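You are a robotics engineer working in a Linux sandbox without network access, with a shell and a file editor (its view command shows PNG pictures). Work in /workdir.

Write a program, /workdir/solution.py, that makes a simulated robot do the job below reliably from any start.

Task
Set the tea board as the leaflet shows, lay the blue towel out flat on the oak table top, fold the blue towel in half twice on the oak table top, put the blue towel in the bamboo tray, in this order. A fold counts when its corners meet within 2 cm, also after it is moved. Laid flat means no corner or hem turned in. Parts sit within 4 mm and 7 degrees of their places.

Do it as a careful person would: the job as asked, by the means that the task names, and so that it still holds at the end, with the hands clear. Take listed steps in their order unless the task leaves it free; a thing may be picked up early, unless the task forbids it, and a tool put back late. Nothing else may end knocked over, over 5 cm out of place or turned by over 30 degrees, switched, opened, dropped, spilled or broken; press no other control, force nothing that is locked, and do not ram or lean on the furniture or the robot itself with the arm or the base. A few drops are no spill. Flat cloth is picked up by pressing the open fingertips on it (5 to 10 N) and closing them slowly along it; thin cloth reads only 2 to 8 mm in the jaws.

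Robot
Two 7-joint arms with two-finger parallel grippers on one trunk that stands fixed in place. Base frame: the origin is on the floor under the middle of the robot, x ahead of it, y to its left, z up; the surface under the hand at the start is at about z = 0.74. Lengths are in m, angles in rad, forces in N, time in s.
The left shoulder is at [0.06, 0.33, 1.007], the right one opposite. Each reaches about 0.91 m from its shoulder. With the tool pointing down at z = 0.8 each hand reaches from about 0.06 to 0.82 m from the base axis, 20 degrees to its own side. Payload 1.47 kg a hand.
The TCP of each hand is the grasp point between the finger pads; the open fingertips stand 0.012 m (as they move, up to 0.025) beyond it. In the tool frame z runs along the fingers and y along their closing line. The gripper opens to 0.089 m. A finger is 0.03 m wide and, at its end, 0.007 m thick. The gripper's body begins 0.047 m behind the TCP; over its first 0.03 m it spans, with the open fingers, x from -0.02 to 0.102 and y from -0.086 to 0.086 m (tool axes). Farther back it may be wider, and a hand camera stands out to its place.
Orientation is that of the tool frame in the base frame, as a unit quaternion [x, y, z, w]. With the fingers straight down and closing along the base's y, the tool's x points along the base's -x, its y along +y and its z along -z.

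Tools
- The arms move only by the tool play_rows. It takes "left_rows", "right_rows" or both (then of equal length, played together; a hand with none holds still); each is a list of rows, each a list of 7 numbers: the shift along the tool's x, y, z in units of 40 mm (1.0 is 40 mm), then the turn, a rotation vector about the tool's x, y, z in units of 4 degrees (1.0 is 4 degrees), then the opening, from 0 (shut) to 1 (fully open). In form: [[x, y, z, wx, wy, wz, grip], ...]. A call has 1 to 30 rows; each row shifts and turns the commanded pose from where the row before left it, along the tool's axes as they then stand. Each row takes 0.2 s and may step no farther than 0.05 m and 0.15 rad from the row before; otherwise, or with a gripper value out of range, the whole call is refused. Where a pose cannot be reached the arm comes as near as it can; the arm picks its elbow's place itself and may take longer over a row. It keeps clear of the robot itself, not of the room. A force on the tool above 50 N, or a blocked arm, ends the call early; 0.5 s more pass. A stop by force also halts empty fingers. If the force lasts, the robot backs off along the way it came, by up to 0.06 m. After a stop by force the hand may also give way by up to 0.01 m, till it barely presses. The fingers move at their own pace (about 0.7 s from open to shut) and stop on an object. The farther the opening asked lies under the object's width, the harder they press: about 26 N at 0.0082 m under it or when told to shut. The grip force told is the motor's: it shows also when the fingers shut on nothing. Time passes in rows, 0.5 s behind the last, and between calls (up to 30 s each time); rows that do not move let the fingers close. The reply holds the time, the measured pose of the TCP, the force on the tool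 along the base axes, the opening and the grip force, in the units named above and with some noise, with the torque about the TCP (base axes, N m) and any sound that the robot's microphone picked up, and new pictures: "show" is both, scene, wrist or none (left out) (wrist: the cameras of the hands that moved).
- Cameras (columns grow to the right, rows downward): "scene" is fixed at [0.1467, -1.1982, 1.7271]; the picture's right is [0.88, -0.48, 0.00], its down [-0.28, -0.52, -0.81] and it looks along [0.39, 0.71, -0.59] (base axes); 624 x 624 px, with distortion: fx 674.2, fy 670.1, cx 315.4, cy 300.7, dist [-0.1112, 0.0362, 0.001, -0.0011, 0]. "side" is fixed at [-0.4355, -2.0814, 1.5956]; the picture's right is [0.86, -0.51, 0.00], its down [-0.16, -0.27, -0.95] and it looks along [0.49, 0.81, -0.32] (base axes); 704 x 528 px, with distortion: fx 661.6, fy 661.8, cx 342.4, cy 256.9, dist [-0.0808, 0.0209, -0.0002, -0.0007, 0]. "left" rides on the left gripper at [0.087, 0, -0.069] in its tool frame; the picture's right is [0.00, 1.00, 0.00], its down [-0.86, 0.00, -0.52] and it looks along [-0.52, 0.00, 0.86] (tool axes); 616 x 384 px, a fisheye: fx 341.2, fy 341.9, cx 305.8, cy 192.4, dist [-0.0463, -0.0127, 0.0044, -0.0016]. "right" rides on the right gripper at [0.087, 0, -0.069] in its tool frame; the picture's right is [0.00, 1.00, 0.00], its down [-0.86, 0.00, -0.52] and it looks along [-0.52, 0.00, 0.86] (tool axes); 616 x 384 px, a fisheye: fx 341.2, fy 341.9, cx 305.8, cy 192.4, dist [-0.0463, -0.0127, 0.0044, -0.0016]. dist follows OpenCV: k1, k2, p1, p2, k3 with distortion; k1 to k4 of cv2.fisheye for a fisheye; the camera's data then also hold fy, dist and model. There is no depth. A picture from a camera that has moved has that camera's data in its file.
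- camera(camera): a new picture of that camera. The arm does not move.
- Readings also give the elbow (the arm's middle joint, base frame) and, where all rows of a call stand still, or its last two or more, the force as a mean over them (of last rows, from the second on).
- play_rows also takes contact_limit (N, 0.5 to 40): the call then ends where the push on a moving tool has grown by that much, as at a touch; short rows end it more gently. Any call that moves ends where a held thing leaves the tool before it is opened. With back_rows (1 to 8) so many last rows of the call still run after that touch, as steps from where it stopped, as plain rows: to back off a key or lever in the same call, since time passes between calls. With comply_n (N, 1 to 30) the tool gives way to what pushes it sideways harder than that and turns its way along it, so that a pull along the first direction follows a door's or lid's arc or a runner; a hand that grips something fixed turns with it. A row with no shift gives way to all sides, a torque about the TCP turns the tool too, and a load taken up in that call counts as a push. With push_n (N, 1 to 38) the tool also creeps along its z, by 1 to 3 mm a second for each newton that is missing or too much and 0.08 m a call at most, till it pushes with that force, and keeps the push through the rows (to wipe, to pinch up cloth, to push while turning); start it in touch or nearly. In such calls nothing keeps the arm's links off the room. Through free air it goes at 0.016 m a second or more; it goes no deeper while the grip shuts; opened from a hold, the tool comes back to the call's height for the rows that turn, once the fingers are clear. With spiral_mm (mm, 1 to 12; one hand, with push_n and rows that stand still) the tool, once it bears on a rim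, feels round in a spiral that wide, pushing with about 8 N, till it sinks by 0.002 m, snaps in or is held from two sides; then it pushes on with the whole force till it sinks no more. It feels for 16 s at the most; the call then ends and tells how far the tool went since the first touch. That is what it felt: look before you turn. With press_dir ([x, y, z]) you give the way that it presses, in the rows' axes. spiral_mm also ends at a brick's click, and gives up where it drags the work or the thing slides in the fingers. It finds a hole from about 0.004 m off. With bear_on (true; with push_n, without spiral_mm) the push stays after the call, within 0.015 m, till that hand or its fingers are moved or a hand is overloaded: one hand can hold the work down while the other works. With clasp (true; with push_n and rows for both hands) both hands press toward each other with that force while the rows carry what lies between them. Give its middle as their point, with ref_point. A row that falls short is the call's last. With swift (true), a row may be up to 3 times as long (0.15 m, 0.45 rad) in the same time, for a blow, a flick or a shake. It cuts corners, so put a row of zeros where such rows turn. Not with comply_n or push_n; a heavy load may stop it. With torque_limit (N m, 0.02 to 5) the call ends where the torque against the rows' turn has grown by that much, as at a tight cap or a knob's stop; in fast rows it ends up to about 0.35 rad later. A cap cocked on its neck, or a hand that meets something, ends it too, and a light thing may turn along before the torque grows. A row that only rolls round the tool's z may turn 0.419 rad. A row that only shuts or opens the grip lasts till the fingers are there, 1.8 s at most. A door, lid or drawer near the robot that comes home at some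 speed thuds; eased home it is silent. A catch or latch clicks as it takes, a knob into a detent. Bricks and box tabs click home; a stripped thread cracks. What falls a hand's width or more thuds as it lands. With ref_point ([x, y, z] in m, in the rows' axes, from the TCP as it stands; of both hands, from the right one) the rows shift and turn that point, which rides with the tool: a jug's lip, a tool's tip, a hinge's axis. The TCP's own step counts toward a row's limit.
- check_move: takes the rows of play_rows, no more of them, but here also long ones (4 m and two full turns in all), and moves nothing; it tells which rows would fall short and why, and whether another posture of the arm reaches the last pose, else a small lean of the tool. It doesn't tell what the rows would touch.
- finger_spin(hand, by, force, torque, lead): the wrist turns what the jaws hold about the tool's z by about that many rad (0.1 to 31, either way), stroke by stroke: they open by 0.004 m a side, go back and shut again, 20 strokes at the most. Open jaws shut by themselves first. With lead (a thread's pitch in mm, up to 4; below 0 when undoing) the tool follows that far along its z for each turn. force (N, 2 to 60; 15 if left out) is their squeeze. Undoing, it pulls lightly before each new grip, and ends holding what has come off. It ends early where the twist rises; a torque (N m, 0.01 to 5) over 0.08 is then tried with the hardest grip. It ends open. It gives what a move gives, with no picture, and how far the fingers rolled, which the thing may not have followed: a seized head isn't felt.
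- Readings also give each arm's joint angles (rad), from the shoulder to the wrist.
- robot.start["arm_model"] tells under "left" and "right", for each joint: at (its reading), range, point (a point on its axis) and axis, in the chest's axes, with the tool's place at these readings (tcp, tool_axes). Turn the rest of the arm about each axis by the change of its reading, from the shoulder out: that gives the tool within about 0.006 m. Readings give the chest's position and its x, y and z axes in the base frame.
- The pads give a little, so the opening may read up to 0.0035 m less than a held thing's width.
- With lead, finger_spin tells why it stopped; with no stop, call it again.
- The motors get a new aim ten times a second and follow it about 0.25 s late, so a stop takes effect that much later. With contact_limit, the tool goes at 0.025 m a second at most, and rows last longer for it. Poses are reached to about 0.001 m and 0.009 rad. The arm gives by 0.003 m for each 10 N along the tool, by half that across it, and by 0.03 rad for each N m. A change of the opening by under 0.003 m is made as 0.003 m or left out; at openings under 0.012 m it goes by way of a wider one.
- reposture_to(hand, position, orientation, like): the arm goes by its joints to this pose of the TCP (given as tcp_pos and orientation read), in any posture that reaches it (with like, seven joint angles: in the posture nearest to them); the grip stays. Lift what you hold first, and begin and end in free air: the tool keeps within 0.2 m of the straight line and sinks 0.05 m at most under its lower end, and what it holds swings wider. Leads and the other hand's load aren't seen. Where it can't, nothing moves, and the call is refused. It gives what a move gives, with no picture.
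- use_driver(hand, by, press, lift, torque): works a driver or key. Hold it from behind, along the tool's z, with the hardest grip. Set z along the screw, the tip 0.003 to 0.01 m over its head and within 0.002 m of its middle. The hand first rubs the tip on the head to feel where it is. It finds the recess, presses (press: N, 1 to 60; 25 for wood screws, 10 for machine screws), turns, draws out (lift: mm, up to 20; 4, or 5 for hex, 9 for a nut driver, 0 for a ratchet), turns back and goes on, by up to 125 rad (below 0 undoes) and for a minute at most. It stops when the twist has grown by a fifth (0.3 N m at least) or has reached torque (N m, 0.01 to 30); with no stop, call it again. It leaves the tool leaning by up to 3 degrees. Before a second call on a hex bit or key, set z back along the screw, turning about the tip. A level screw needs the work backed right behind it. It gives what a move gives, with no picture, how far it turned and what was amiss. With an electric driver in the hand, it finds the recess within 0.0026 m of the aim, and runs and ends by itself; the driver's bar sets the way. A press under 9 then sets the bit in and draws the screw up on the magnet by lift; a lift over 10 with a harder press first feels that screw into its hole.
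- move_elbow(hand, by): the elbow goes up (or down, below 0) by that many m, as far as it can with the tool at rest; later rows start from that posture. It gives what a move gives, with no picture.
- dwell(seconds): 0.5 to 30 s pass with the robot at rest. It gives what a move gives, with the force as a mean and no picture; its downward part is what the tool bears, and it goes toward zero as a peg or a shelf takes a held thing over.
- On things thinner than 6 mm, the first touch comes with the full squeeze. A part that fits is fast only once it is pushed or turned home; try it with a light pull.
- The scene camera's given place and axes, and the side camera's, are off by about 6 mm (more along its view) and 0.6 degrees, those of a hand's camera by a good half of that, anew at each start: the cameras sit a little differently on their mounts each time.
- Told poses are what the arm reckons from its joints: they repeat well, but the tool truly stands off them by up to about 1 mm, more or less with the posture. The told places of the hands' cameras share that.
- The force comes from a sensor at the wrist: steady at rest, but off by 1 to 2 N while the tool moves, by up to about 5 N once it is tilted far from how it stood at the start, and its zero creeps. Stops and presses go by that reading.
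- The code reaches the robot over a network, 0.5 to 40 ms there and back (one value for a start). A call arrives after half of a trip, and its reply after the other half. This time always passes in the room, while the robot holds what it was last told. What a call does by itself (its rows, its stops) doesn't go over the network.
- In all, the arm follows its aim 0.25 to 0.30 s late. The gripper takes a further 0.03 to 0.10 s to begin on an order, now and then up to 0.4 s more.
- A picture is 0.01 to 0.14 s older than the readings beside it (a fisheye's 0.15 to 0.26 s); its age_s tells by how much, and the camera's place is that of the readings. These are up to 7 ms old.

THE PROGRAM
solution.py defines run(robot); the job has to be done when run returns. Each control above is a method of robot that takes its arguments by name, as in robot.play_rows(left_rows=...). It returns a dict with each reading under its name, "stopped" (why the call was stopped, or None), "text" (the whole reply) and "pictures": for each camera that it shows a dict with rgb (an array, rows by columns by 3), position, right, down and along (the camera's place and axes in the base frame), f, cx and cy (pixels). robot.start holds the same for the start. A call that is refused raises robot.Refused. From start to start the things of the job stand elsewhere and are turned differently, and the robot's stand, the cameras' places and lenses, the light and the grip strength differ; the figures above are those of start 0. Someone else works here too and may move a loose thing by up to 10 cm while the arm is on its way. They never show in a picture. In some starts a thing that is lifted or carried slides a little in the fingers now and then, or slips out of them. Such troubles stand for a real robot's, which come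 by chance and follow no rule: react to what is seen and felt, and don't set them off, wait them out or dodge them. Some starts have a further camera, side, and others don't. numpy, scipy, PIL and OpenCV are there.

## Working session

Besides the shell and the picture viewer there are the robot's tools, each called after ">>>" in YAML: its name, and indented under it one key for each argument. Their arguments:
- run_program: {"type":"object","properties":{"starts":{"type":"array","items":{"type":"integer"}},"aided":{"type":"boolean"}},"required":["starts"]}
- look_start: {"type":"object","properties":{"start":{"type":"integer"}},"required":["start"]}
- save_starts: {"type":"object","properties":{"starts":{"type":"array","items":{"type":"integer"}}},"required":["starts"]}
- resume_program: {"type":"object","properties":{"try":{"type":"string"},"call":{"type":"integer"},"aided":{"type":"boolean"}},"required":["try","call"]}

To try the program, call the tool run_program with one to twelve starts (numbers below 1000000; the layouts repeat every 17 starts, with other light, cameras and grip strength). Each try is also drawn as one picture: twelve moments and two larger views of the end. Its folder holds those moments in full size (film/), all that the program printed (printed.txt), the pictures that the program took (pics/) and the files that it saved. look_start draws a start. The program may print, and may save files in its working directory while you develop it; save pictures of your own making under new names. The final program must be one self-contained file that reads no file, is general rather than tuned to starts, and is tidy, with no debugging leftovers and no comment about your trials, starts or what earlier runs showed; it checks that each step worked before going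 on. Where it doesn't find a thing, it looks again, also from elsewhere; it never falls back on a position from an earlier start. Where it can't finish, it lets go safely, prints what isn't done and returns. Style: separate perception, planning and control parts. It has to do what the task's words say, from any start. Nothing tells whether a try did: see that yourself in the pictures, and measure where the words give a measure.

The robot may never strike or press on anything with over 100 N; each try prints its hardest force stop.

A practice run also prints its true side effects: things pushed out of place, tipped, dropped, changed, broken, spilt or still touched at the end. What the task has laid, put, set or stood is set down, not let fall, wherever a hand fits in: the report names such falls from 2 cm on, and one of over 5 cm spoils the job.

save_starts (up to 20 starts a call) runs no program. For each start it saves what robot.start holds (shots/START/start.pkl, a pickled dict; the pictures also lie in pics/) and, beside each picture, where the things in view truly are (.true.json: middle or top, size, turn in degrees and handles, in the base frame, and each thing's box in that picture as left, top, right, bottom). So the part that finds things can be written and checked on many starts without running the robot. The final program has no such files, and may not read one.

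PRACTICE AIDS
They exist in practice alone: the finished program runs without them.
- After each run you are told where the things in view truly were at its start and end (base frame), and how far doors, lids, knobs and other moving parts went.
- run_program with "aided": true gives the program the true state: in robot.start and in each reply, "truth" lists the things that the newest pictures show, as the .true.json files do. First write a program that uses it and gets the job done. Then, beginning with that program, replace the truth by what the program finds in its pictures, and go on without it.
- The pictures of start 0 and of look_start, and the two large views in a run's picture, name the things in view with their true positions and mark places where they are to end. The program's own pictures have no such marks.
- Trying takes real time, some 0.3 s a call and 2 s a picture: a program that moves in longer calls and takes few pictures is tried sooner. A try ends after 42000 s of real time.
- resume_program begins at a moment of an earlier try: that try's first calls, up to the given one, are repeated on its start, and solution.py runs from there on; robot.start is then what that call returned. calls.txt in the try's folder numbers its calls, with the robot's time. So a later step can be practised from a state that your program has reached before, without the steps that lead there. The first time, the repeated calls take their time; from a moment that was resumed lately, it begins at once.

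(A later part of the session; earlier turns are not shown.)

```bash
cd /workdir; cat parts/80_towel.py; cat dev/exp32.py
```

```text
# ---------------------------------------------------------------- the job: the towel

class Towel:
    """Spreads the towel, folds it twice and lays it in the tray. The right hand does the looking."""

    LOOKOUTS = ((0.42, 0.16), (0.4, -0.2), (0.3, 0.2), (0.55, 0.1), (0.45, -0.45))
    PATIENCE = 70           # how often the towel is taken up before it is folded as it lies
    STROKES = 5             # at most, after each lay

    def __init__(self, station, tea):
        self.station, self.arms, self.tea, self.z = station, station.arms, tea, station.z
        self.hands = ClothHands(station)
        self.cloth = self.tray = self.around = None
        self.place = tea.towel[:, :2].mean(0) if len(tea.towel) else np.array(self.LOOKOUTS[0])
        self.barred = []            # hands and the places that they have failed to get to
        self.folder = "left"        # the hand that makes the second fold
        self.fold = 0.0             # the way that the last fold faces
        self.open_side = 0.0        # and the way that the towel's own corners lie in the folded towel
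        self.curled = None          # the way that the hem faces that was held last
        self.takes = self.misses = 0

    def run(self):
        self.look()
        while True:
            self.spread()
            if self.fold_once() and self.fold_again() and self.stow():
                return
            if self.takes >= self.PATIENCE:
                raise Unfinished("the towel is not folded in the tray")
            self.loosen()

    def leeway(self, least):
        """What the checks let pass; it doubles over the last third of the patience."""
        return least * np.interp(self.takes / self.PATIENCE, (0.67, 1.0), (1.0, 2.0))

    # -- looking

    def view_of(self, place):
        """A picture from high over a place, with the left hand out of it."""
        out = place - SHOULDER["right"][:2]
        slope = 1.6 * max(0.0, norm(out) - 0.72)
        pose = looking_at(at(place - 0.07 * unit(out), self.z), 0.45, angle_of(out) - math.pi, 0.6 + slope)
        aside = np.array([0.36, np.clip(place[1] + 0.36, 0.45, 0.65), self.z + 0.28])
        self.station.travel({"right": pose, "left": Pose(aside, allowed_yaw("left", aside, self.arms.pose("left").yaw))},
                            {"right": MAX_OPENING}, rest=2, ceiling=0.15)
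        view = self.station.view("right")
        self.station.table.add(view, self.z)
        return view

    def find_tray(self):
        for place in ([] if self.tray is None else [self.tray.middle]) + [np.array(place) for place in self.LOOKOUTS]:
            found = find_tray(self.view_of(place), self.z)
            if found:
                self.tray = found
                return
        raise Unfinished("the tray was not found")

    def look(self, height=0.0):
        """Finds the towel, whose edges are at some height; the tray and the free room are brought up to date as well."""
        lookouts = iter(self.LOOKOUTS)
        for _ in range(len(self.LOOKOUTS) + 3):
            view = self.view_of(self.place)
            cloth = Cloth(view, self.z + height, self.place)
            moved, self.place = norm(cloth.middle - self.place), cloth.middle
            if cloth.whole or (cloth.found and moved < 0.02):
                break
            if not cloth.found:
                self.place = np.array(next(lookouts, self.LOOKOUTS[0]))
        if not cloth.found:
            raise Unfinished("the towel was not found")
        fit = self.tray and fit_tray(view, self.tray, self.z)
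        if not fit or fit.quality < 0.6 or norm(fit.middle - self.tray.middle) > 0.008:
            self.tray = find_tray(view, self.z) or self.tray
        if self.tray is None:
            self.find_tray()
        self.station.table.add_under(cloth.grid[cloth.mask][::5])
        self.tea.towel = np.zeros((0, 3))
        self.cloth = cloth
        self.around = Surroundings(self.station.table, self.tea.board, self.tray, self.tea.clutter(), self.z, self.barred)

    def still_there(self, grasp):
        """Whether a hand, over its hold, sees the towel where it was. Only the right camera's seat is known well."""
        hand = max(grasp.holds)
        radius, leeway = (0.14, 0.008) if self.cloth.frame and self.cloth.area > 0.4 * SIDE ** 2 else (0.06, 0.018)
        moved = self.cloth.moved(self.station.view(hand), grasp.holds[hand].point, radius, self.z)
        print("    moved", hand, round(moved * 1000, 1), round(leeway * 1000))
        return moved < max(leeway, 0.014 * (hand == "left")) + 0.003 * self.misses

    # -- handling

    def take(self, grasp):
        """Pinches the towel; if that fails, looks at it again."""
        self.takes += 1
        if not self.hands.approach(grasp):
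            self.barred += [(hand, hold.point) for hand, hold in grasp.holds.items()]
        elif self.still_there(grasp):
            if self.hands.pinch(grasp):
                self.misses, self.barred = 0, []
                return True
            self.hands.let_go()
        self.misses += 1
        self.look()
        return False

    def hang_and_lay(self, grasp, lay, speed):
        """Lays the held towel down, still holding it. True if it went as planned."""
        hands = self.hands
        if not hands.hang(lay, grasp.turn, speed):
            return False
        if len(hands.hands) == 2:
            hands.stretch(SIDE - 0.02)
        return hands.holding() == hands.hands and hands.lay_down(lay, speed)

    def put_down(self, lay):
        """Lets go of the towel, after bringing it down on the table if it is not there yet."""
        hands = self.hands
        if len(hands.holding()) == 1 < len(hands.hands):
            hands.hands = hands.holding()
            empty = OTHER[hands.hands[0]]
            self.station.travel({empty: self.station.home(empty, hands.ASIDE)})
            if hands.middle()[2] > self.z + 0.2:
                lay = plan_tip_lay(self.around, hands.hands[0]) or lay
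                hands.lay_down(lay, 0.2)
        hands.set_down(lay.middle)
        self.place = lay.middle
        hands.let_go(lay.way)

    def lay_anew(self, *planners):
        """Hangs the towel up and lays it down as the first planner that finds a way says."""
        depth = 0.036 + 0.012 * (self.misses % 3)
        plan = next(filter(None, (planner(self.cloth, self.around, self.hands.yaws(), depth) for planner in planners)), None)
        if plan is None:
            raise Unfinished("the towel lies where it cannot be taken")
        grasp, lay = plan
        if not self.take(grasp):
            return False
        self.place, self.curled = lay.middle, lay.way
        self.open_side += 2.0
        if not (self.hang_and_lay(grasp, lay, speed=0.2) and self.hands.tip_over(lay.way)):
            self.put_down(lay)
        self.look()
        return True

    def smooth(self, leeway, done):
        """Makes one stroke, as that may shift the towel; False if there is none left to make."""
        strokes = [(self.hands.smooth_hem, stroke) for stroke in hem_strokes(self.cloth, self.curled, leeway)] if self.curled is not None else []
        strokes += [(self.hands.smooth, stroke) for stroke in corner_strokes(self.cloth.frame, leeway)]
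        for make, stroke in strokes:
            fresh = all(make != other or norm(stroke.point - self.cloth.middle - place) > 0.03 for other, place in done)
            grasp = fresh and plan_stroke(stroke, self.around, self.hands.yaws())
            if grasp and self.hands.approach(grasp, shut=True):
                done.append((make, stroke.point - self.cloth.middle))
                make(grasp)
                self.look()
                return True
        return False

    # -- the steps

    def spread(self):
        """Lays the towel anew until it lies open, then smooths it. Where that gets no further,
        it is turned over, which shows what is tucked under, or hung from one tip."""
        best, stalled, strokes = 0.0, 0, []
        while not self.cloth.is_flat(self.leeway(0.0075)):
            cloth = self.cloth
            if cloth.is_open(0.026) and len(strokes) < self.STROKES and self.smooth(self.leeway(0.0075), strokes):
                continue
            if self.takes >= self.PATIENCE:
                raise Unfinished("the towel did not come flat")
            if not self.misses:
                stalled = 0 if cloth.area > best + 0.004 else stalled + 1
                best = max(best, cloth.area)
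            planners = [partial(plan_two_hand_spread, turn_over=stalled == 3), plan_one_hand_spread,
                        partial(plan_unfold, self.open_side)]
            if stalled >= np.interp(cloth.area / SIDE ** 2, (0.7, 0.9), (2, 6)) or self.misses >= 3:
                planners.insert(0, planners[1 if cloth.area > 0.55 * SIDE ** 2 or self.takes % 2 else 2])
                best, stalled = 0.0, 0
            if self.lay_anew(*planners):
                strokes = []

    def loosen(self):
        """Undoes a fold that is not good enough, or moves an open towel that could not be folded where it lay."""
        unfold = partial(plan_unfold, self.open_side)
        for _ in range(3):
            if self.lay_anew(plan_two_hand_spread if self.cloth.is_open() else unfold, plan_one_hand_spread, unfold):
                return

    def fold_once(self):
        for _ in range(3):
            plan = self.cloth.is_open() and plan_first_fold(self.cloth, self.around, self.hands.yaws())
            if plan and self.take(plan[0]):
                grasp, lay = plan
                done = self.hang_and_lay(grasp, lay, speed=0.11)
                self.put_down(lay)
                self.folder, self.fold, self.open_side = lay.rim_hand(), lay.way, lay.way + math.pi
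                self.look(0.002)
                return done and self.is_folded(SIDE, SIDE / 2, 0.012)
        return False

    def fold_again(self):
        hands, hand = self.hands, self.folder
        for _ in range(3):
            flip = self.is_folded(SIDE, SIDE / 2, 0.014) and plan_second_fold(self.cloth, hand, self.open_side, self.around)
            if not flip:
                return False
            if self.come_to_scoop(hand, flip):
                if hands.scoop(hand, flip):
                    done = hands.turn_over(flip)
                    hands.set_down(flip.places((SIDE / 4 - flip.far, 0.0))[0, :2])
                    self.place = self.cloth.middle - SIDE / 4 * heading(flip.way)
                    hands.let_go(flip.way + math.pi)
                    self.fold, self.open_side = flip.way, angle_of(-heading(flip.way) - heading(self.fold))
                    self.look(0.006)
                    return done and self.is_folded(SIDE / 2, SIDE / 2, 0.011)
                hands.let_go(flip.way)
            self.look(0.002)
        return False

    def come_to_scoop(self, hand, flip):
        """Brings a hand over the tray. True if the towel is still where it was then."""
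        over, other = flip.scoop_poses(self.z)[0][0], OTHER[hand]
        return (self.station.travel({hand: over}, {hand: flip.OPENING}, rest=1, ceiling=0.15)
                and self.cloth.moved(self.station.view("right"), flip.foot, 0.1, self.z) < 0.006
                and self.station.travel({other: self.station.home(other, self.hands.ASIDE)}))

    def stow(self):
        hands = self.hands
        for _ in range(3):
            plan = self.is_folded(SIDE / 2, SIDE / 2, 0.014) and plan_stowing(self.cloth, self.folder, self.fold, self.around, hands.yaws())
            if plan and self.take(plan[0]):
                grasp, lay = plan
                done = hands.draw(lay, grasp.turn)
                hands.let_go()
                self.place, self.open_side = self.tray.middle, self.open_side + grasp.turn
                self.look(TRAY_FLOOR + 0.006)
                return done and self.is_folded(SIDE / 2, SIDE / 2, 0.011) and self.tray.beyond(self.cloth.outline).max() < 0
        return False

    def is_folded(self, length, width, leeway):
        return self.cloth.misfit(length, width) < self.leeway(leeway)
RUN = int(os.getcwd().split('/')[-1].split('_')[0]) if os.getcwd().split('/')[-1][:3].isdigit() else 0
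def corners(spy): return np.array(spy.towel()['own_corners'])
def under(tip, way, yaw, lean, opening):
    pose = Pose(tip, yaw, -lean * heading(way))
    return pose.shifted(opening / 2 * at(-heading(way) * math.cos(lean), math.sin(lean)) - finger_reach(opening) * pose.axes[:, 2])
def trial(towel, spy, v):
    st, H, A, z = towel.station, towel.hands, towel.arms, towel.z
    towel.look(0.006); cloth = towel.cloth; hand = 'left'; fold = math.pi / 2
    nose, tail = cloth.frame.between(cloth.frame.facing(fold), 0.5); way = angle_of(nose - tail); u = heading(way)
    if v['look']:
        end = cloth.frame.between(cloth.frame.facing(fold), 1.0)[0]; other = cloth.frame.between(cloth.frame.facing(fold), 0.0)[0]
        print('nose', nose, end, other)
        close_up(towel, end - 0.005 * u, 'nose', 0.125, -0.55, angle_of(end - other))
    yaw = math.pi + wrap(way + math.pi / 2 - math.pi, math.pi); L, op = v['lean'], v['opening']
    low = 0.007 * math.sin(L)
    first = under(at(nose + v['before'] * u, z + low), way, yaw, L, op)
    st.travel({hand: first.shifted(0.05 * UP), 'right': st.home('right', 0.22)}, {hand: op}, rest=1, ceiling=0.15); H.hands = [hand]
    A.go(hand, first.shifted(0.008 * UP), speed=0.08)
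    A.go(hand, first.shifted(-0.003 * UP), speed=0.01, contact_limit=2.5)
    dz = A.pose(hand).p[2] - first.p[2]; print('touch', dz, A.force(hand))
    dz += v['hover']
    widths = np.linspace(op, 0.0, v['rows'] + 1)
    ahead = lambda w: v['before'] - (v['before'] + v['depth']) * min(1.0, (op - w) / (op - v['gap']))
    track = [A.pose(hand)] + [under(at(nose + ahead(w) * u, z + low + dz), way, yaw, L, max(w, 0.005)) for w in widths]
    track += track[-1:] * 2
    A.play({hand: track}, {hand: [float(w / MAX_OPENING) for w in widths] + [0.0, 0.0]}); A.grip[hand] = 0.0
    print('force', A.force(hand)); snap(st, hand, 'pinched'); print('PINCHED', worst(spy))
    wall = wall_toward(towel.tray, cloth.middle); end = TRAY_HALF + 0.006 + SIDE / 4 - v['held']
    here = H.middle()
    places = np.vstack([here + at(0.012 * u, 0.012) - z * UP, wall.places((-0.04, 0.04), (0.02, 0.046), (end - 0.025, 0.044), (end, TRAY_FLOOR + 0.014))]) + z * UP
    turn = wrap(wall.way - way)
    H.carry(places[:2], [0, turn], [-L * u, -0.7 * heading(wall.way)], speed=0.08, rest=1); snap(st, hand, 'hung'); print('HUNG', worst(spy))
    if H.holding():
        H.carry(places[2:], leans=[-k * heading(wall.way) for k in (0.7, 0.6, 0.5)], speed=0.08, rest=1); snap(st, hand, 'laid'); print('LAID', worst(spy))
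    H.let_go(wall.way); snap(st, hand, 'released'); print('STOWED', worst(spy))
BASE = dict(look=False, lean=0.55, opening=0.04, before=0.012, depth=0.014, gap=0.008, rows=9, hover=0.0006, held=0.012)
VARIANTS = {43: dict(look=True)}
SOURCE = '/workdir/runs/039_start1931/state/273.pkl'
def run(robot):
    spy = Spy(robot)
    st, tea, towel = load_state(SOURCE, spy)
    spy.cloth = True; watch(towel, spy)
    try:
        v = {**BASE, **VARIANTS.get(RUN, {})}; print('VARIANT', v)
        trial(towel, spy, v)
    except Exception as e:
        print(traceback.format_exc()); builtins.print('FAILED', repr(e))
    print('real', time.time() - T0)
```

```bash
cd /workdir; cat parts/00_head.py parts/10_geometry.py parts/20_view.py parts/26_cloth_sight.py
```

```text
"""Set the tea board, then spread the towel, fold it twice and put it in the tray.

The file has four parts: geometry, perception (pictures -> places), planning
(places -> poses) and control (poses -> motion), followed by the job itself.
Lengths are in metres, angles in radians, places in the robot's base frame.
"""
import itertools
import math
from dataclasses import dataclass, field, replace
from functools import partial

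import cv2
import numpy as np
from scipy import ndimage, optimize
from scipy.spatial.transform import Rotation


# ---------------------------------------------------------------- geometry

TOOL_DOWN = np.diag([-1.0, 1.0, -1.0])
CAMERA_IN_TOOL = np.array([0.087, 0.0, -0.069])
CAMERA_TILT = 0.543                 # between the hand camera's axis and the fingers
CAMERA_AXES = np.array([[0.0, 1.0, 0.0], [-math.cos(CAMERA_TILT), 0.0, -math.sin(CAMERA_TILT)],
                        [-math.sin(CAMERA_TILT), 0.0, math.cos(CAMERA_TILT)]])      # right, down, along
MAX_OPENING = 0.089
SHOULDER = {"left": np.array([0.06, 0.33, 1.007]), "right": np.array([0.06, -0.33, 1.007])}
OTHER = {"left": "right", "right": "left"}
UP = np.array([0.0, 0.0, 1.0])


def norm(v):
    return float(np.linalg.norm(v))


def unit(v):
    return np.asarray(v, float) / max(norm(v), 1e-9)


def heading(angle):
    return np.array([math.cos(angle), math.sin(angle)])


def angle_of(v):
    return math.atan2(v[1], v[0])


def left_of(v):
    return np.array([-v[1], v[0]])


def wrap(angle, period=2 * math.pi):
    return (angle + period / 2) % period - period / 2


def turned(points, angle):
    c, s = math.cos(angle), math.sin(angle)
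    return np.asarray(points, float) @ np.array([[c, s], [-s, c]])


def at(xy, z):
    """Points of the plane, lifted to the height z."""
    xy = np.asarray(xy, float)[..., :2]
    return np.concatenate([xy, np.broadcast_to(z, xy.shape[:-1])[..., None]], -1)


@dataclass
class Pose:
    """A tool pose. With no lean the fingers point down; yaw is not wrapped.

    At yaw 0 the jaws close along y and the camera is on the robot's side.
    lean is the way that the fingers swing out, its length the angle.
    """
    p: np.ndarray
    yaw: float
    lean: np.ndarray = field(default_factory=lambda: np.zeros(2))

    @property
    def axes(self):
        swing = Rotation.from_rotvec([self.lean[1], -self.lean[0], 0.0])
        return (swing * Rotation.from_euler("z", self.yaw)).as_matrix() @ TOOL_DOWN

    @staticmethod
    def from_axes(p, axes, yaw_near):
        lean = unit(axes[:2, 2]) * math.acos(np.clip(-axes[2, 2], -1, 1))
        twist = Pose(p, 0.0, lean).axes.T @ axes
        yaw = -math.atan2(twist[1, 0], twist[0, 0])
        return Pose(np.array(p, float), yaw_near + wrap(yaw - yaw_near), lean)

    def toward(self, other, t):
        return Pose(self.p + t * (other.p - self.p), self.yaw + t * (other.yaw - self.yaw),
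                    self.lean + t * (other.lean - self.lean))

    def at_height(self, z):
        return replace(self, p=at(self.p, z))

    def shifted(self, by):
        return replace(self, p=self.p + by)


def finger_reach(opening):
    """How far the fingertips stand beyond the TCP; they swing out as they close."""
    return float(np.interp(opening, [0.0, 0.03, 0.05, 0.07, MAX_OPENING], [0.025, 0.0248, 0.0228, 0.0185, 0.012]))


# ---------------------------------------------------------------- perception: pictures

class View:
    """One picture of a hand camera, with its lens model and colours relative to the oak."""

    def __init__(self, picture, pose, opening, mount):
        self.told_axes, self.told_place = CAMERA_AXES @ pose.axes.T, pose.p + pose.axes @ CAMERA_IN_TOOL
        self.focal = np.array([picture["f"], picture.get("fy", picture["f"])])
        self.middle = np.array([picture["cx"], picture["cy"]])
        self.lens = np.array(picture["dist"], float)
        self.remount(mount)
        self.rgb = np.asarray(picture["rgb"], np.float32)
        self.clear = self._clear_of_fingers(opening)
        logs = np.log(cv2.GaussianBlur(self.rgb, (0, 0), 0.6) + 6)
        tones = np.dstack([logs[..., 1], logs[..., 0] - logs[..., 1], logs[..., 1] - logs[..., 2]])
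        self.tones = (tones - self._oak_tone(tones)).astype(np.float32)

    def remount(self, mount):
        """Corrects the told place by a shift and a turn along the camera's own axes."""
        self.place = self.told_place + mount[:3] @ self.told_axes
        self.axes = Rotation.from_rotvec(mount[3:]).as_matrix() @ self.told_axes

    def project(self, points):
        return self._through_lens((np.asarray(points, float) - self.place) @ self.axes.T)

    def sample(self, points, image=None):
        """The tones (lightness, red over green, green over blue) at points, and which are in view."""
        pixels = self.project(points).astype(np.float32)
        shape = pixels.shape[:-1]
        grid = pixels.reshape(-1, shape[-1] if shape else 1, 2)
        image = self.tones if image is None else image
        values = cv2.remap(image, grid, None, cv2.INTER_LINEAR, borderMode=cv2.BORDER_REPLICATE)
        seen = cv2.remap(self.clear, grid, None, cv2.INTER_NEAREST)
        return values.reshape(shape + image.shape[2:]), seen.reshape(shape) > 0

    def slide_to(self, points, z):
        """Moves points along their lines of sight to the height z."""
        rays = np.asarray(points, float) - self.place
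        return self.place + rays * ((z - self.place[2]) / rays[..., 2])[..., None]

    def _through_lens(self, q):
        r = np.maximum(np.hypot(q[..., 0], q[..., 1]), 1e-9)
        angle = np.minimum(np.arctan2(r, q[..., 2]), 1.4)
        bent = angle * np.polyval([*self.lens[3::-1], 1.0], angle * angle)
        return q[..., :2] * (bent / r)[..., None] * self.focal + self.middle

    def _clear_of_fingers(self, opening):
        height, width = self.rgb.shape[:2]
        clear = np.zeros((height, width), np.uint8)
        clear[2:-2, 2:-2] = 1
        rows, columns = np.mgrid[:height, :width]
        clear[np.hypot(columns - self.middle[0], rows - self.middle[1]) > 335] = 0
        tip = finger_reach(opening)
        for side in (-1, 1):
            for thick, low, high in ((0.009, tip + 0.002, tip - 0.03), (0.013, tip - 0.012, tip - 0.04),
                                     (0.03, tip - 0.032, tip - 0.07)):
                corners = np.array(list(itertools.product(
                    (-0.017, 0.018), side * (opening / 2 + np.array([-0.002, thick])), (low, high))))
                pixels = self._through_lens((corners - CAMERA_IN_TOOL) @ CAMERA_AXES.T)
                cv2.fillConvexPoly(clear, cv2.convexHull(np.round(pixels).astype(np.int32)), 0)
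        return clear

    def _oak_tone(self, tones):
        """The commonest strongly yellow-brown tone of the picture."""
        usable = tones[self.clear > 0][::7]
        warm = usable[(usable[:, 1] + usable[:, 2] > 0.3) & (usable[:, 2] > 0.5 * usable[:, 1])
                      & (usable[:, 1] > 0)]
        warm = warm if len(warm) > 100 else usable
        warm = warm[warm[:, 0] >= np.percentile(warm[:, 0], 30)]
        return np.median(warm[warm[:, 2] >= np.percentile(warm[:, 2], 30)], axis=0)



# ---------------------------------------------------------------- perception: the towel

SIDE = 0.295
CHECK = SIDE / 6            # from one stripe to the next


@dataclass
class Corner:
    """Where two straight stretches of the outline meet; sides are their ways from there."""
    index: int
    point: np.ndarray
    sides: np.ndarray
    missing: float          # how far the cloth stays short of the point
    chance: float           # that it is one of the towel's own four


@dataclass
class Frame:
    """The four straight edges of a spread or folded towel. Corners go counterclockwise; gaps tell
    how far the cloth stays short of each, and ragged how far the outline strays from the edges."""
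    corners: np.ndarray
    gaps: np.ndarray
    ragged: float

    @property
    def sides(self):
        return np.linalg.norm(np.roll(self.corners, -1, 0) - self.corners, axis=1)

    def facing(self, way):
        """The edge that faces a way best; an edge has the number of its first corner."""
        edges = np.roll(self.corners, -1, 0) - self.corners
        return int(np.argmax(edges @ left_of(heading(way)) / self.sides))

    def between(self, edge, share):
        """The ends of a line from an edge to the opposite one, at a share of that edge's length."""
        a, b, c, d = np.roll(self.corners, -edge, 0)
        return a + share * (b - a), d + share * (c - d)


class Cloth:
    """The towel as one picture shows it, mapped onto the plane of the table."""

    STEP = 0.0015
    PACE = 0.002            # between the points of the outline

    def __init__(self, view, z, near):
        self.view, self.low = view, np.asarray(near[:2]) - 0.36
        self.grid = plane_grid(self.low, self.low + 0.72, self.STEP)
        self.tones, self.seen = view.sample(at(self.grid, z + 0.002))
        blue = ndimage.binary_opening(self.seen & (self.tones[..., 2] < -0.6), np.ones((2, 2)))
        pale = self.seen & (self.tones[..., 2] < -0.25) & (ndimage.distance_transform_edt(~blue) * self.STEP < 0.012)
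        self.mask = ndimage.binary_fill_holes(biggest_patch(ndimage.binary_opening(pale, np.ones((3, 3)))))
        self.area = self.mask.sum() * self.STEP ** 2
        self.found = self.area > 0.003
        self.whole = self.found and bool(self.seen[ndimage.binary_dilation(self.mask, np.ones((5, 5)))].all())
        self.middle = self.grid[self.mask].mean(0) if self.found else np.asarray(near[:2])
        if self.found:
            self.red = self.tones[..., 0] + self.tones[..., 1]
            inside = ndimage.distance_transform_edt(self.mask) * self.STEP > 0.0095
            self.slopes = [ndimage.gaussian_filter(self.red, 1.0, order=order) * inside for order in ((1, 0), (0, 1))]
            self.outline = self._outline()
            self.along = self._chords(-7, 7)
            self.inward = turned(self.along, math.pi / 2)
            self.hem, self.level = self._look_inward()
            self.corners = self._corners()
            self.frame = self._frame()

    def at(self, image, points):
        cells = (np.asarray(points) - self.low) / self.STEP
        return ndimage.map_coordinates(image, np.moveaxis(cells, -1, 0), order=1, mode="nearest")

    def stretch(self, first, last):
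        """The indices of the outline from first to last, counterclockwise."""
        return np.arange(first, first + (last - first) % len(self.outline) + 1) % len(self.outline)

    def bends(self, reach):
        """How far the outline turns to the left at each point, judged over reach points to either side."""
        before, after = self._chords(-reach, 0), self._chords(0, reach)
        return wrap(np.arctan2(after[:, 1], after[:, 0]) - np.arctan2(before[:, 1], before[:, 0]))

    def _chords(self, first, last):
        chords = np.roll(self.outline, -last, 0) - np.roll(self.outline, -first, 0)
        return chords / np.maximum(np.linalg.norm(chords, axis=1, keepdims=True), 1e-9)

    def _outline(self):
        """Evenly spaced points round the cloth, counterclockwise."""
        line = max(cv2.findContours(self.mask.astype(np.uint8), cv2.RETR_EXTERNAL, cv2.CHAIN_APPROX_NONE)[0], key=len)
        line = ndimage.gaussian_filter1d(self.low + line[:, 0, ::-1] * self.STEP, 1.0, axis=0, mode="wrap")
        line = np.vstack([line, line[:1]])
        run = np.append(0, np.cumsum(np.linalg.norm(np.diff(line, axis=0), axis=1)))
        marks = np.arange(0, run[-1], self.PACE)
        return np.stack([np.interp(marks, run, line[:, k]) for k in (0, 1)], -1)

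    def _look_inward(self):
        """How much each point of the outline looks like a hem, and how level the cloth lies there.

        The stripes meet a hem squarely and keep a check's width from it; at a fold they don't.
        Level cloth is of a deeper blue than sloping cloth.
        """
        points = self.outline[:, None] + np.linspace(0.011, 0.034, 9)[:, None] * self.inward[:, None]
        across = sum(self.at(slope, points) * self.inward[:, k:k + 1] for k, slope in enumerate(self.slopes))
        crossings = ndimage.uniform_filter1d((across ** 2).mean(1), 21, mode="wrap")
        depth = ndimage.minimum_filter(ndimage.uniform_filter(self.tones[..., 1] + self.tones[..., 2], 3), 5)
        deepest = np.percentile(depth[self.mask], 10)
        level = np.clip(1 - (self.at(depth, points) - deepest) / 0.35, 0, 1).mean(1)
        return 1 / (1 + (crossings / 0.002) ** 2), ndimage.uniform_filter1d(level, 15, mode="wrap")

    def _corners(self):
        bends, count, corners = self.bends(16), len(self.outline), []
        for i in np.flatnonzero((bends == ndimage.maximum_filter1d(bends, 25, mode="wrap")) & (bends > 0.95)):
            arms = [self.outline[(i + sign * np.arange(6, 23)) % count] for sign in (1, -1)]
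            sides = np.array([unit(arm[-5:].mean(0) - arm[:5].mean(0)) for arm in arms])
            angle = math.atan2(sides[1] @ left_of(sides[0]), sides[0] @ sides[1])
            if 0.4 < angle < 2.2:
                first, second = arms[0].mean(0), arms[1].mean(0)
                point = first + sides[0] * np.linalg.solve(sides.T, second - first)[0]
                missing = np.linalg.norm(self.outline - point, axis=1).min()
                corners.append(Corner(int(i), point, sides, missing, self._chance(point, sides, angle, missing)))
        return corners

    def _chance(self, point, sides, angle, missing):
        """The towel's own corners are square and sharp, stick far out, and are plain blue up to
        the first stripe."""
        patch = point + plane_grid((0, 0), (0.057, 0.057), 0.002) @ sides
        red = self.at(self.red, patch)
        stripe = max(line[21:28].max() - line[6:17].max() for line in (red[:, 5:17].mean(1), red[5:17].mean(0)))
        pattern = np.hypot(*(self.at(slope, patch[5:16, 5:16]) for slope in self.slopes)).mean()
        out = norm(point - self.middle) / np.linalg.norm(self.outline - self.middle, axis=1).max()
        odds = (2.3 * stripe - 1.3 * math.log(pattern + 0.005) - 190 * missing - 2.1 * abs(angle - math.pi / 2)
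                + 3.9 * out - 6.8)
        return 1 / (1 + math.exp(-odds))

    def _frame(self):
        """None, unless the cloth is roughly a rectangle."""
        box = cv2.boxPoints(cv2.minAreaRect((self.outline * 1000).astype(np.float32))).astype(float) / 1000
        box = box if (box[2] - box[1]) @ left_of(box[1] - box[0]) > 0 else box[::-1]
        if self.area < 0.8 * norm(box[1] - box[0]) * norm(box[2] - box[1]):
            return None
        normals, offsets = [], []
        for a, b in zip(box, np.roll(box, -1, 0)):
            inward = left_of(unit(b - a))
            on_edge = (abs((self.outline - (a + b) / 2) @ unit(b - a)) < 0.38 * norm(b - a)) & (self.inward @ inward > 0.6)
            if on_edge.sum() < 10:
                return None
            line = cv2.fitLine(self.outline[on_edge].astype(np.float32), cv2.DIST_L1, 0, 1e-4, 1e-3).ravel().astype(float)
            normals.append(left_of(line[:2]) * np.sign(left_of(line[:2]) @ inward))
            offsets.append(normals[-1] @ line[2:])
        corners = np.array([np.linalg.solve([normals[i - 1], normals[i]], [offsets[i - 1], offsets[i]]) for i in range(4)])
        gaps = np.linalg.norm(self.outline[:, None] - corners, axis=-1).min(0)
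        return Frame(corners, gaps, float(abs((self.outline @ np.transpose(normals) - offsets).min(1)).max()))

    def halfway(self, first, last):
        """The middle of the cloth itself between points on opposite hems. It lies at the edge
        of the middle stripe, on the side of the hem that has a stripe of its own."""
        way, middle = unit(last - first), (first + last) / 2
        band = np.linspace(-0.018, 0.018, 19)[:, None] * left_of(way)
        shifts = np.arange(-0.02, 0.0201, 0.0005)
        teeth = shifts[:, None] + CHECK * np.arange(-1, 2)
        stripes = np.median(self.at(self.red, middle + teeth[..., None, None] * way + band), -1).sum(1)
        stripe = shifts[np.argmax(ndimage.gaussian_filter1d(stripes, 5.0, mode="nearest"))]
        blueness = self.tones[..., 0] - self.tones[..., 2]
        rim = np.arange(0.0, 0.0101, 0.001)[:, None, None] * way
        pale = [np.median(self.at(blueness, end + inward * rim + band), -1).max() for end, inward in ((first, 1), (last, -1))]
        return middle + (stripe + 0.003 * np.sign(pale[1] - pale[0])) * way

    def is_open(self, ragged=0.017):
        """Whether it lies in one layer, but for creases and curled corners."""
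        return bool(self.whole and self.frame and self.area > 0.925 * SIDE ** 2 and self.frame.sides.min() > SIDE - 0.026
                    and self.frame.ragged < ragged)

    def is_flat(self, leeway=0.0075):
        return (self.is_open() and self.area > 0.97 * SIDE ** 2 and self.frame.sides.min() > SIDE - 1.5 * leeway
                and max(self.frame.ragged, self.frame.gaps.max()) < leeway)

    def misfit(self, length, width):
        """How far it is from a rectangle of that size. A layer that is out of line adds to the size."""
        if not (self.whole and self.frame):
            return math.inf
        sides = self.frame.sides
        return max(self.frame.ragged / 2, min(abs(sides - np.roll([length, width] * 2, shift)).max() for shift in (0, 1)))

    def moved(self, view, place, radius, z):
        """How far the outline round a place lies from where a closer view shows it."""
        near = np.linalg.norm(self.outline - place, axis=1) < radius
        offsets = np.arange(-0.02, 0.0201, 0.001)
        tones, seen = view.sample(at(self.outline[near, None] + offsets[:, None] * self.inward[near, None], z + 0.002))
        wrong = np.sum(((tones[..., 2] < -0.25) != (offsets > 0)) & seen, 1)[seen.mean(1) > 0.7] * 0.001
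        return float(np.percentile(wrong, 65)) if len(wrong) else 0.0
```

```bash
cd /workdir; cat parts/40_plan.py parts/50_control.py parts/60_station.py
```

```text
# ---------------------------------------------------------------- planning: room for the hand

EASY_STRETCH, FULL_STRETCH = 0.6, 0.635


def body_points(thing):
    """Points on a part's outside."""
    kind, rim = thing.kind, spokes(20)
    if kind is POT:
        line = np.vstack([SPOUT_LINE + [0.004, 0.003], (HANDLE_LINE + [0.004, 0.003]) * [-1, 1]])
        levels = ((0.035, 0.012), (0.043, 0.025), (0.041, 0.042), (0.032, 0.064), (0.015, 0.064))
        extra = [at(line[:, :1] * heading(thing.spout), line[:, 1])]
    elif kind is LID:
        levels, extra = ((0.029, 0.009), (0.018, 0.015), (0.007, 0.032)), []
    else:
        levels = [(kind.radius, kind.height * share) for share in (0.4, 0.7, 1.0)] + [(0.012, kind.height)]
        extra = []
    return thing.foot + np.vstack([at(rim * radius, z) for radius, z in levels] + extra)


def board_points(board):
    local = plane_grid(-BOARD_SIZE / 2, BOARD_SIZE / 2 + 0.001, 0.01295).reshape(-1, 2)
    rings = [board.point(seat + spokes(20) * outer, RING_TOP) for seat, _, outer in RINGS]
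    return np.vstack([board.point(local)] + rings)


def hand_boxes(opening):
    """The hand as boxes (low and high corner) in the tool's frame, for its side toward +y."""
    tip, half = finger_reach(opening), opening / 2
    return np.array([[[-0.015, half, tip - 0.014], [0.015, half + 0.007, tip]],
                     [[-0.015, half, tip - 0.036], [0.015, half + 0.011, tip - 0.014]],
                     [[-0.018, half, -0.047], [0.018, half + 0.03, tip - 0.036]],
                     [[-0.02, 0.0, -0.08], [0.04, max(0.06, half + 0.042), -0.047]],
                     [[0.04, 0.0, -0.12], [0.112, 0.027, -0.047]],
                     [[-0.07, 0.0, -0.26], [0.06, 0.06, -0.08]]])


def hand_room(pose, opening, clutter):
    """The least distance between the hand and any of the points."""
    local = (clutter[np.linalg.norm(clutter[:, :2] - pose.p[:2], axis=1) < 0.22] - pose.p) @ pose.axes
    local[:, 1] = abs(local[:, 1])
    boxes = hand_boxes(opening)
    outside = np.maximum(boxes[:, 0] - local[:, None], local[:, None] - boxes[:, 1])
    gaps = np.linalg.norm(np.maximum(outside, 0), axis=-1) + np.minimum(outside.max(-1), 0)
    return float(gaps.min(initial=0.1))


def yaw_range(hand, place):
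    """The yaws that the last joint allows with some to spare, over a place."""
    bearing = angle_of(place[:2] - SHOULDER[hand][:2])
    return (bearing - 6.0, bearing - 0.2) if hand == "right" else (bearing + 0.2, bearing + 6.0)


def allowed_yaw(hand, place, wish):
    return float(np.clip(wish, *yaw_range(hand, place)))


def wrist_allows(hand, pose):
    """Leaning uses up some of the last joint's range."""
    low, high = yaw_range(hand, pose.p)
    return low <= pose.yaw - norm(pose.lean) and pose.yaw + norm(pose.lean) <= high


def easy_posture(hand, pose, swing=0.0):
    """Rough joint angles for a pose, with the elbow up or swung outward, and no joint near its end."""
    bearing, stretch = angle_of(pose.p[:2] - SHOULDER[hand][:2]), arm_stretch(hand, pose)
    mirror = 1 if hand == "right" else -1
    return [mirror * bearing + 0.7 * swing, 3.6 * stretch - 1.5, -swing, 3.6 - 3.7 * stretch, -swing, 1.2,
            float(np.clip(mirror * (bearing - pose.yaw) - math.pi + 0.6 * swing, -2.9, 2.9))]


def arm_stretch(hand, pose):
    """How far the wrist is from the shoulder; the arm is straight at about 0.65."""
    along = pose.axes[:, 2]
    flange = pose.p - 0.247 * along - SHOULDER[hand]
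    return norm(flange - 0.076 * unit(flange - (flange @ along) * along))


def within_reach(hand, pose):
    """The pose, drawn in toward the shoulder if the arm would be too straight there."""
    for _ in range(3):
        pose = pose.shifted(at(unit(SHOULDER[hand][:2] - pose.p[:2]), 0.0) * max(0.0, arm_stretch(hand, pose) - FULL_STRETCH))
    return pose


def looking_at(target, distance, yaw, tilt=CAMERA_TILT):
    """The pose from which the camera has the target in its middle; with the full tilt, from above."""
    pose = Pose(np.zeros(3), yaw, -heading(yaw) * tilt)
    return replace(pose, p=target - pose.axes @ (distance * CAMERA_AXES[2] + CAMERA_IN_TOOL))


# ---------------------------------------------------------------- planning: moving a part

def approach_opening(kind):
    return min(MAX_OPENING, kind.grip_width + (0.02 if kind is LID else 0.012))


def holding(kind, foot, yaw):
    return Pose(foot + UP * (kind.grip_height + finger_reach(kind.grip_width)), yaw)


def plan_grip(hand, thing, seat, spout, clutter, yaw_now):
    """The yaws at which to take a part and to set it on its seat."""
    kind, opening = thing.kind, approach_opening(thing.kind)

    def options(foot, yaws):
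        low, high = yaw_range(hand, foot)
        return [(yaw, min(0.012, hand_room(holding(kind, foot, yaw), opening, clutter)))
                for yaw in yaws if low <= yaw <= high]

    if kind is POT:
        askew = np.radians([0, -12, 12, -24, 24, -36, 36])
        yaws = (np.arange(-3, 4)[:, None] * math.pi + askew).ravel()
        pairs = [(a, b) for a in options(thing.foot, wrap(thing.spout) + yaws) for b in options(seat, wrap(spout) + yaws)
                 if abs(wrap((b[0] - a[0]) - (spout - thing.spout))) < 0.01]
    else:
        yaws = np.radians(np.arange(-400, 401, 10))
        pairs = itertools.product(options(thing.foot, yaws), options(seat, yaws))

    def merit(pair):
        (take, room), (put, room_after) = pair
        askew = abs(wrap(take - thing.spout, math.pi)) if kind is POT else 0.0
        return (2000 * min(room, room_after) + 500 * (room + room_after) - 20 * askew
                - abs(put - take) - 0.7 * abs(take - yaw_now))

    (take, _), (put, _) = max(pairs, key=merit)
    return take, put


def plan_carry(start, end, radius, clutter, surface):
    """A way for a part's foot that keeps low, over the table and round things rather than over them,
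    but leaves room for the part to slide a little in the fingers."""
    def height(a, b):
        span = b[:2] - a[:2]
        share = np.clip((clutter[:, :2] - a[:2]) @ span / max(span @ span, 1e-9), 0, 1)
        near = np.linalg.norm(clutter[:, :2] - a[:2] - share[:, None] * span, axis=1) < radius
        return max(start[2], clutter[near, 2].max(initial=0.0)) + 0.022

    def cost(way):
        legs = list(zip(way, way[1:]))
        return sum(norm(b[:2] - a[:2]) * (0.001 + height(a, b) - start[2]) for a, b in legs) + 0.0005 * len(legs)

    inland = ndimage.binary_erosion(surface, np.ones((17, 17)))[::5, ::5]
    stops = MAP_GRID[::5, ::5][inland]
    detour = np.linalg.norm(stops - start[:2], axis=1) + np.linalg.norm(stops - end[:2], axis=1)
    stops = stops[detour < norm(end[:2] - start[:2]) + 0.2]
    way = min([[start, end]] + [[start, at(stop, 0.0), end] for stop in stops], key=cost)
    heights = [height(a, b) for a, b in zip(way, way[1:])]
    heights[-1] = max(heights[-1], end[2])
    points = []
    for a, b, z in zip(way, way[1:], heights):
        points += [at(a, z), at(b, z)]
    return points


def keep_clear(poses, opening, clutter):
    """Raises the level legs of a way until the hand has room all along them."""
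    for i, (a, b) in enumerate(zip(poses, poses[1:])):
        if norm((b.p - a.p)[:2]) < 0.01:
            continue
        for _ in range(8):
            if all(hand_room(a.toward(b, t), opening, clutter) > 0.004 for t in np.linspace(0, 1, 16)):
                break
            a, b = a.shifted(0.01 * UP), b.shifted(0.01 * UP)
        poses[i], poses[i + 1] = a, b
    return poses


# ---------------------------------------------------------------- control

class Arms:
    """Turns poses into rows, and keeps the newest readings."""

    ROW_TIME = 0.2
    ROW_TURN = 0.145

    def __init__(self, robot):
        self.robot = robot
        self.reading = robot.start
        self.yaw = {"left": 0.0, "right": 0.0}
        self.grip = {hand: min(1.0, self.opening(hand) / MAX_OPENING) for hand in self.yaw}

    def pose(self, hand):
        axes = Rotation.from_quat(self.reading[hand + "_orientation"]).as_matrix()
        return Pose.from_axes(self.reading[hand + "_tcp_pos"], axes, self.yaw[hand])

    def opening(self, hand):
        return self.reading[hand + "_opening"]

    def force(self, hand):
        return np.array(self.reading[hand + "_force"])

    def move(self, paths, speed=0.22, openings=None, rest=0, **options):
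        """Takes the hands through their waypoints together; True if nothing stopped them."""
        tracks = {hand: [self.pose(hand)] for hand in paths}
        for goals in zip(*paths.values()):
            legs = [(tracks[hand][-1], goal) for hand, goal in zip(paths, goals)]
            count = max(self._rows_needed(a, b, speed) for a, b in legs)
            for hand, (a, b) in zip(paths, legs):
                tracks[hand] += [a.toward(b, (i + 1) / count) for i in range(count)]
        for hand, width in (openings or {}).items():
            self.grip[hand] = float(np.clip(width / MAX_OPENING, 0, 1))
        tracks = {hand: track + track[-1:] * rest for hand, track in tracks.items()}
        grips = {hand: [self.grip[hand]] * (len(track) - 1) for hand, track in tracks.items()}
        return self.play(tracks, grips, **options)

    def go(self, hand, *waypoints, opening=None, **options):
        openings = None if opening is None else {hand: opening}
        return self.move({hand: waypoints}, openings=openings, **options)

    def jaws(self, openings, rows=1, before=0, after=0, shifts=None, **options):
        """Changes the openings evenly over some rows, while the hands rest or move by their shifts."""
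        tracks, grips = {}, {}
        for hand, width in openings.items():
            first, last = self.grip[hand], float(np.clip(width / MAX_OPENING, 0, 1))
            shares = np.clip(np.arange(-before, rows + after + 1) / rows, 0, 1)
            grips[hand] = [float(np.clip(first + share * (last - first), 0, 1)) for share in shares[1:]]
            tracks[hand] = [self.pose(hand).shifted(share * (shifts[hand] if shifts else 0.0)) for share in shares]
            self.grip[hand] = last
        return self.play(tracks, grips, **options)

    def play(self, tracks, grips, **options):
        """Plays tracks of poses. Where an arm falls short, it tries again with its elbow raised."""
        done, total, setbacks = 0, len(next(iter(grips.values()))), 0
        while done < total:
            end = min(done + 30, total)
            rows = {hand + "_rows": [self._row(a, b, grip) for a, b, grip in
                                     zip(track[done:end], track[done + 1:], grips[hand][done:])]
                    for hand, track in tracks.items()}
            unhindered = self._call(self.robot.play_rows, **rows, **options)
            reached = {hand: self._follow(hand, track, done, end) for hand, track in tracks.items()}
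            if not unhindered:
                return False
            short = [hand for hand in tracks if hand + " hand out of reach" in self.reading["text"]]
            if short:
                setbacks += 1
                if setbacks > 2:
                    return False
                for hand in short:
                    self.raise_elbow(hand, 0.0)
                end = min(min(reached.values()), total - 1)
                if not self._rejoin({hand: track[end] for hand, track in tracks.items()}):
                    return False
            done = end
        return True

    def raise_elbow(self, hand, leeway=0.13):
        """Turning the hand makes the elbow drift sideways and down; this brings it back."""
        if abs(self.elbow_outward(hand)) > leeway:
            self._call(self.robot.move_elbow, hand=hand, by=0.25)

    def elbow_outward(self, hand):
        """How far the elbow is beside the line from the shoulder to the wrist, away from the trunk."""
        pose = self.pose(hand)
        wrist = pose.p - 0.247 * pose.axes[:, 2] - SHOULDER[hand]
        elbow = np.array(self.reading[hand + "_elbow"]) - SHOULDER[hand]
        return math.copysign(1, SHOULDER[hand][1]) * elbow[:2] @ left_of(unit(wrist[:2]))

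    def wound_up(self, hand):
        return max(abs(angle) for angle in self.reading[hand + "_joint angles"][0:5:2]) > 2.2

    def reposture(self, hand, pose, swing=0.0):
        """Goes to a pose in free air by the joints, into an easy posture."""
        arrived = self._call(self.robot.reposture_to, hand=hand, position=pose.p.tolist(),
                             orientation=Rotation.from_matrix(pose.axes).as_quat().tolist(), like=easy_posture(hand, pose, swing))
        if arrived:
            self.yaw[hand] = pose.yaw
        return arrived

    def _call(self, control, **arguments):
        """True if a call ran to its end. One that is refused may have been broken off, so the readings are renewed."""
        try:
            self.reading = control(**arguments)
        except self.robot.Refused:
            self.reading = self.robot.dwell(seconds=0.5)
            return False
        return not self.reading["stopped"]

    def _follow(self, hand, track, first, last):
        """The index of the pose that the hand has come to; it also tells the yaw's whole turns."""
        here = self.pose(hand)
        index = min(range(last, first - 1, -1),
                    key=lambda i: norm(track[i].p - here.p) + 0.1 * abs(wrap(track[i].yaw - here.yaw)))
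        self.yaw[hand] = track[index].yaw
        return index

    def _rejoin(self, poses):
        rows = {}
        for hand, goal in poses.items():
            steps = [self.pose(hand).toward(goal, t) for t in np.linspace(0, 1, 5)]
            rows[hand + "_rows"] = [self._row(a, b, self.grip[hand]) for a, b in zip(steps, steps[1:])]
        return self._call(self.robot.play_rows, **rows) and "out of reach" not in self.reading["text"]

    def _rows_needed(self, a, b, speed):
        turn = abs(b.yaw - a.yaw) + norm(b.lean - a.lean)
        return max(1, math.ceil(norm(b.p - a.p) / (speed * self.ROW_TIME) - 0.02), math.ceil(turn / self.ROW_TURN))

    @staticmethod
    def _row(a, b, grip):
        shift = a.axes.T @ (b.p - a.p) / 0.04
        turn = Rotation.from_matrix(a.axes.T @ b.axes).as_rotvec() / math.radians(4)
        return [float(v) for v in (*shift, *turn, grip)]


# ---------------------------------------------------------------- the robot at its table

class Unfinished(Exception):
    """A step that could not be done."""


class Station:
    """The arms, their cameras and what is known of the table."""

    TRAVEL = 0.2            # height over the table at which an empty hand is above everything

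    def __init__(self, robot):
        self.robot = robot
        self.arms = Arms(robot)
        self.mounts = {"left": np.zeros(6), "right": np.zeros(6)}
        self.z = 0.74
        self.table = TableMap()

    def view(self, hand):
        picture = self.robot.camera(camera=hand)["pictures"][hand]
        return View(picture, self.arms.pose(hand), self.arms.opening(hand), self.mounts[hand])

    def travel(self, poses, openings=None, rest=0, ceiling=None):
        """Moves empty hands to poses, by way of a height that clears the things on the table."""
        level = self.z + (ceiling or self.TRAVEL)
        for hand in filter(self.arms.wound_up, poses):
            self.unwind(hand)
        for _ in range(2):
            starts = {hand: self.arms.pose(hand) for hand in poses}
            far = any(norm((pose.p - starts[hand].p)[:2]) > 0.02 or abs(pose.yaw - starts[hand].yaw) > 0.2
                      for hand, pose in poses.items())
            stops = [stop for stop in (starts, poses) if far and min(pose.p[2] for pose in stop.values()) < level - 0.005]
            ways = {hand: [stop[hand].at_height(max(level, stop[hand].p[2])) for stop in stops] + [pose]
                    for hand, pose in poses.items()}
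            ways = {hand: [within_reach(hand, pose) for pose in way] for hand, way in ways.items()}
            if self.arms.move(ways, speed=0.24, openings=openings, rest=rest):
                for hand in poses:
                    self.arms.raise_elbow(hand)
                return True
            for hand in poses:
                self.unwind(hand)
        return False

    def unwind(self, hand):
        """Draws an empty hand back into free air and gives its arm an easy posture there."""
        here, home = self.arms.pose(hand), self.home(hand)
        level, out = max(here.p[2], self.z + self.TRAVEL), (here.p - SHOULDER[hand])[:2]
        if not self.arms.go(hand, within_reach(hand, here.at_height(level))) and norm(out) < 0.36:
            roomier = Pose(at(SHOULDER[hand][:2] + 0.36 * unit(out), self.arms.pose(hand).p[2] + 0.02), home.yaw)
            if self.arms.go(hand, roomier, speed=0.025, contact_limit=4):
                self.arms.go(hand, roomier.at_height(level))
        self.arms.go(hand, replace(self.arms.pose(hand), p=(here.p + home.p) / 2).at_height(home.p[2]))
        self.arms.reposture(hand, home)

    def swing_elbow_out(self, hand):
        """Close to its shoulder, a hand only gets down to the table with the elbow away from the trunk."""
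        here = self.arms.pose(hand)
        if norm((here.p - SHOULDER[hand])[:2]) < NEAREST and self.arms.elbow_outward(hand) < 0.02:
            high = here.at_height(self.z + self.TRAVEL)
            if self.arms.go(hand, high) and self.arms.reposture(hand, high, swing=0.45):
                self.arms.go(hand, here, rest=2)

    def home(self, hand, aside=0.0):
        place = np.array([0.36, SHOULDER[hand][1] + math.copysign(aside, SHOULDER[hand][1]), self.z + 0.3])
        return Pose(place, allowed_yaw(hand, place, self.arms.pose(hand).yaw))

    def look_from(self, hand, pose, opening=None, ceiling=None):
        self.travel({hand: pose}, None if opening is None else {hand: opening}, rest=2, ceiling=ceiling)
        return self.view(hand)
```

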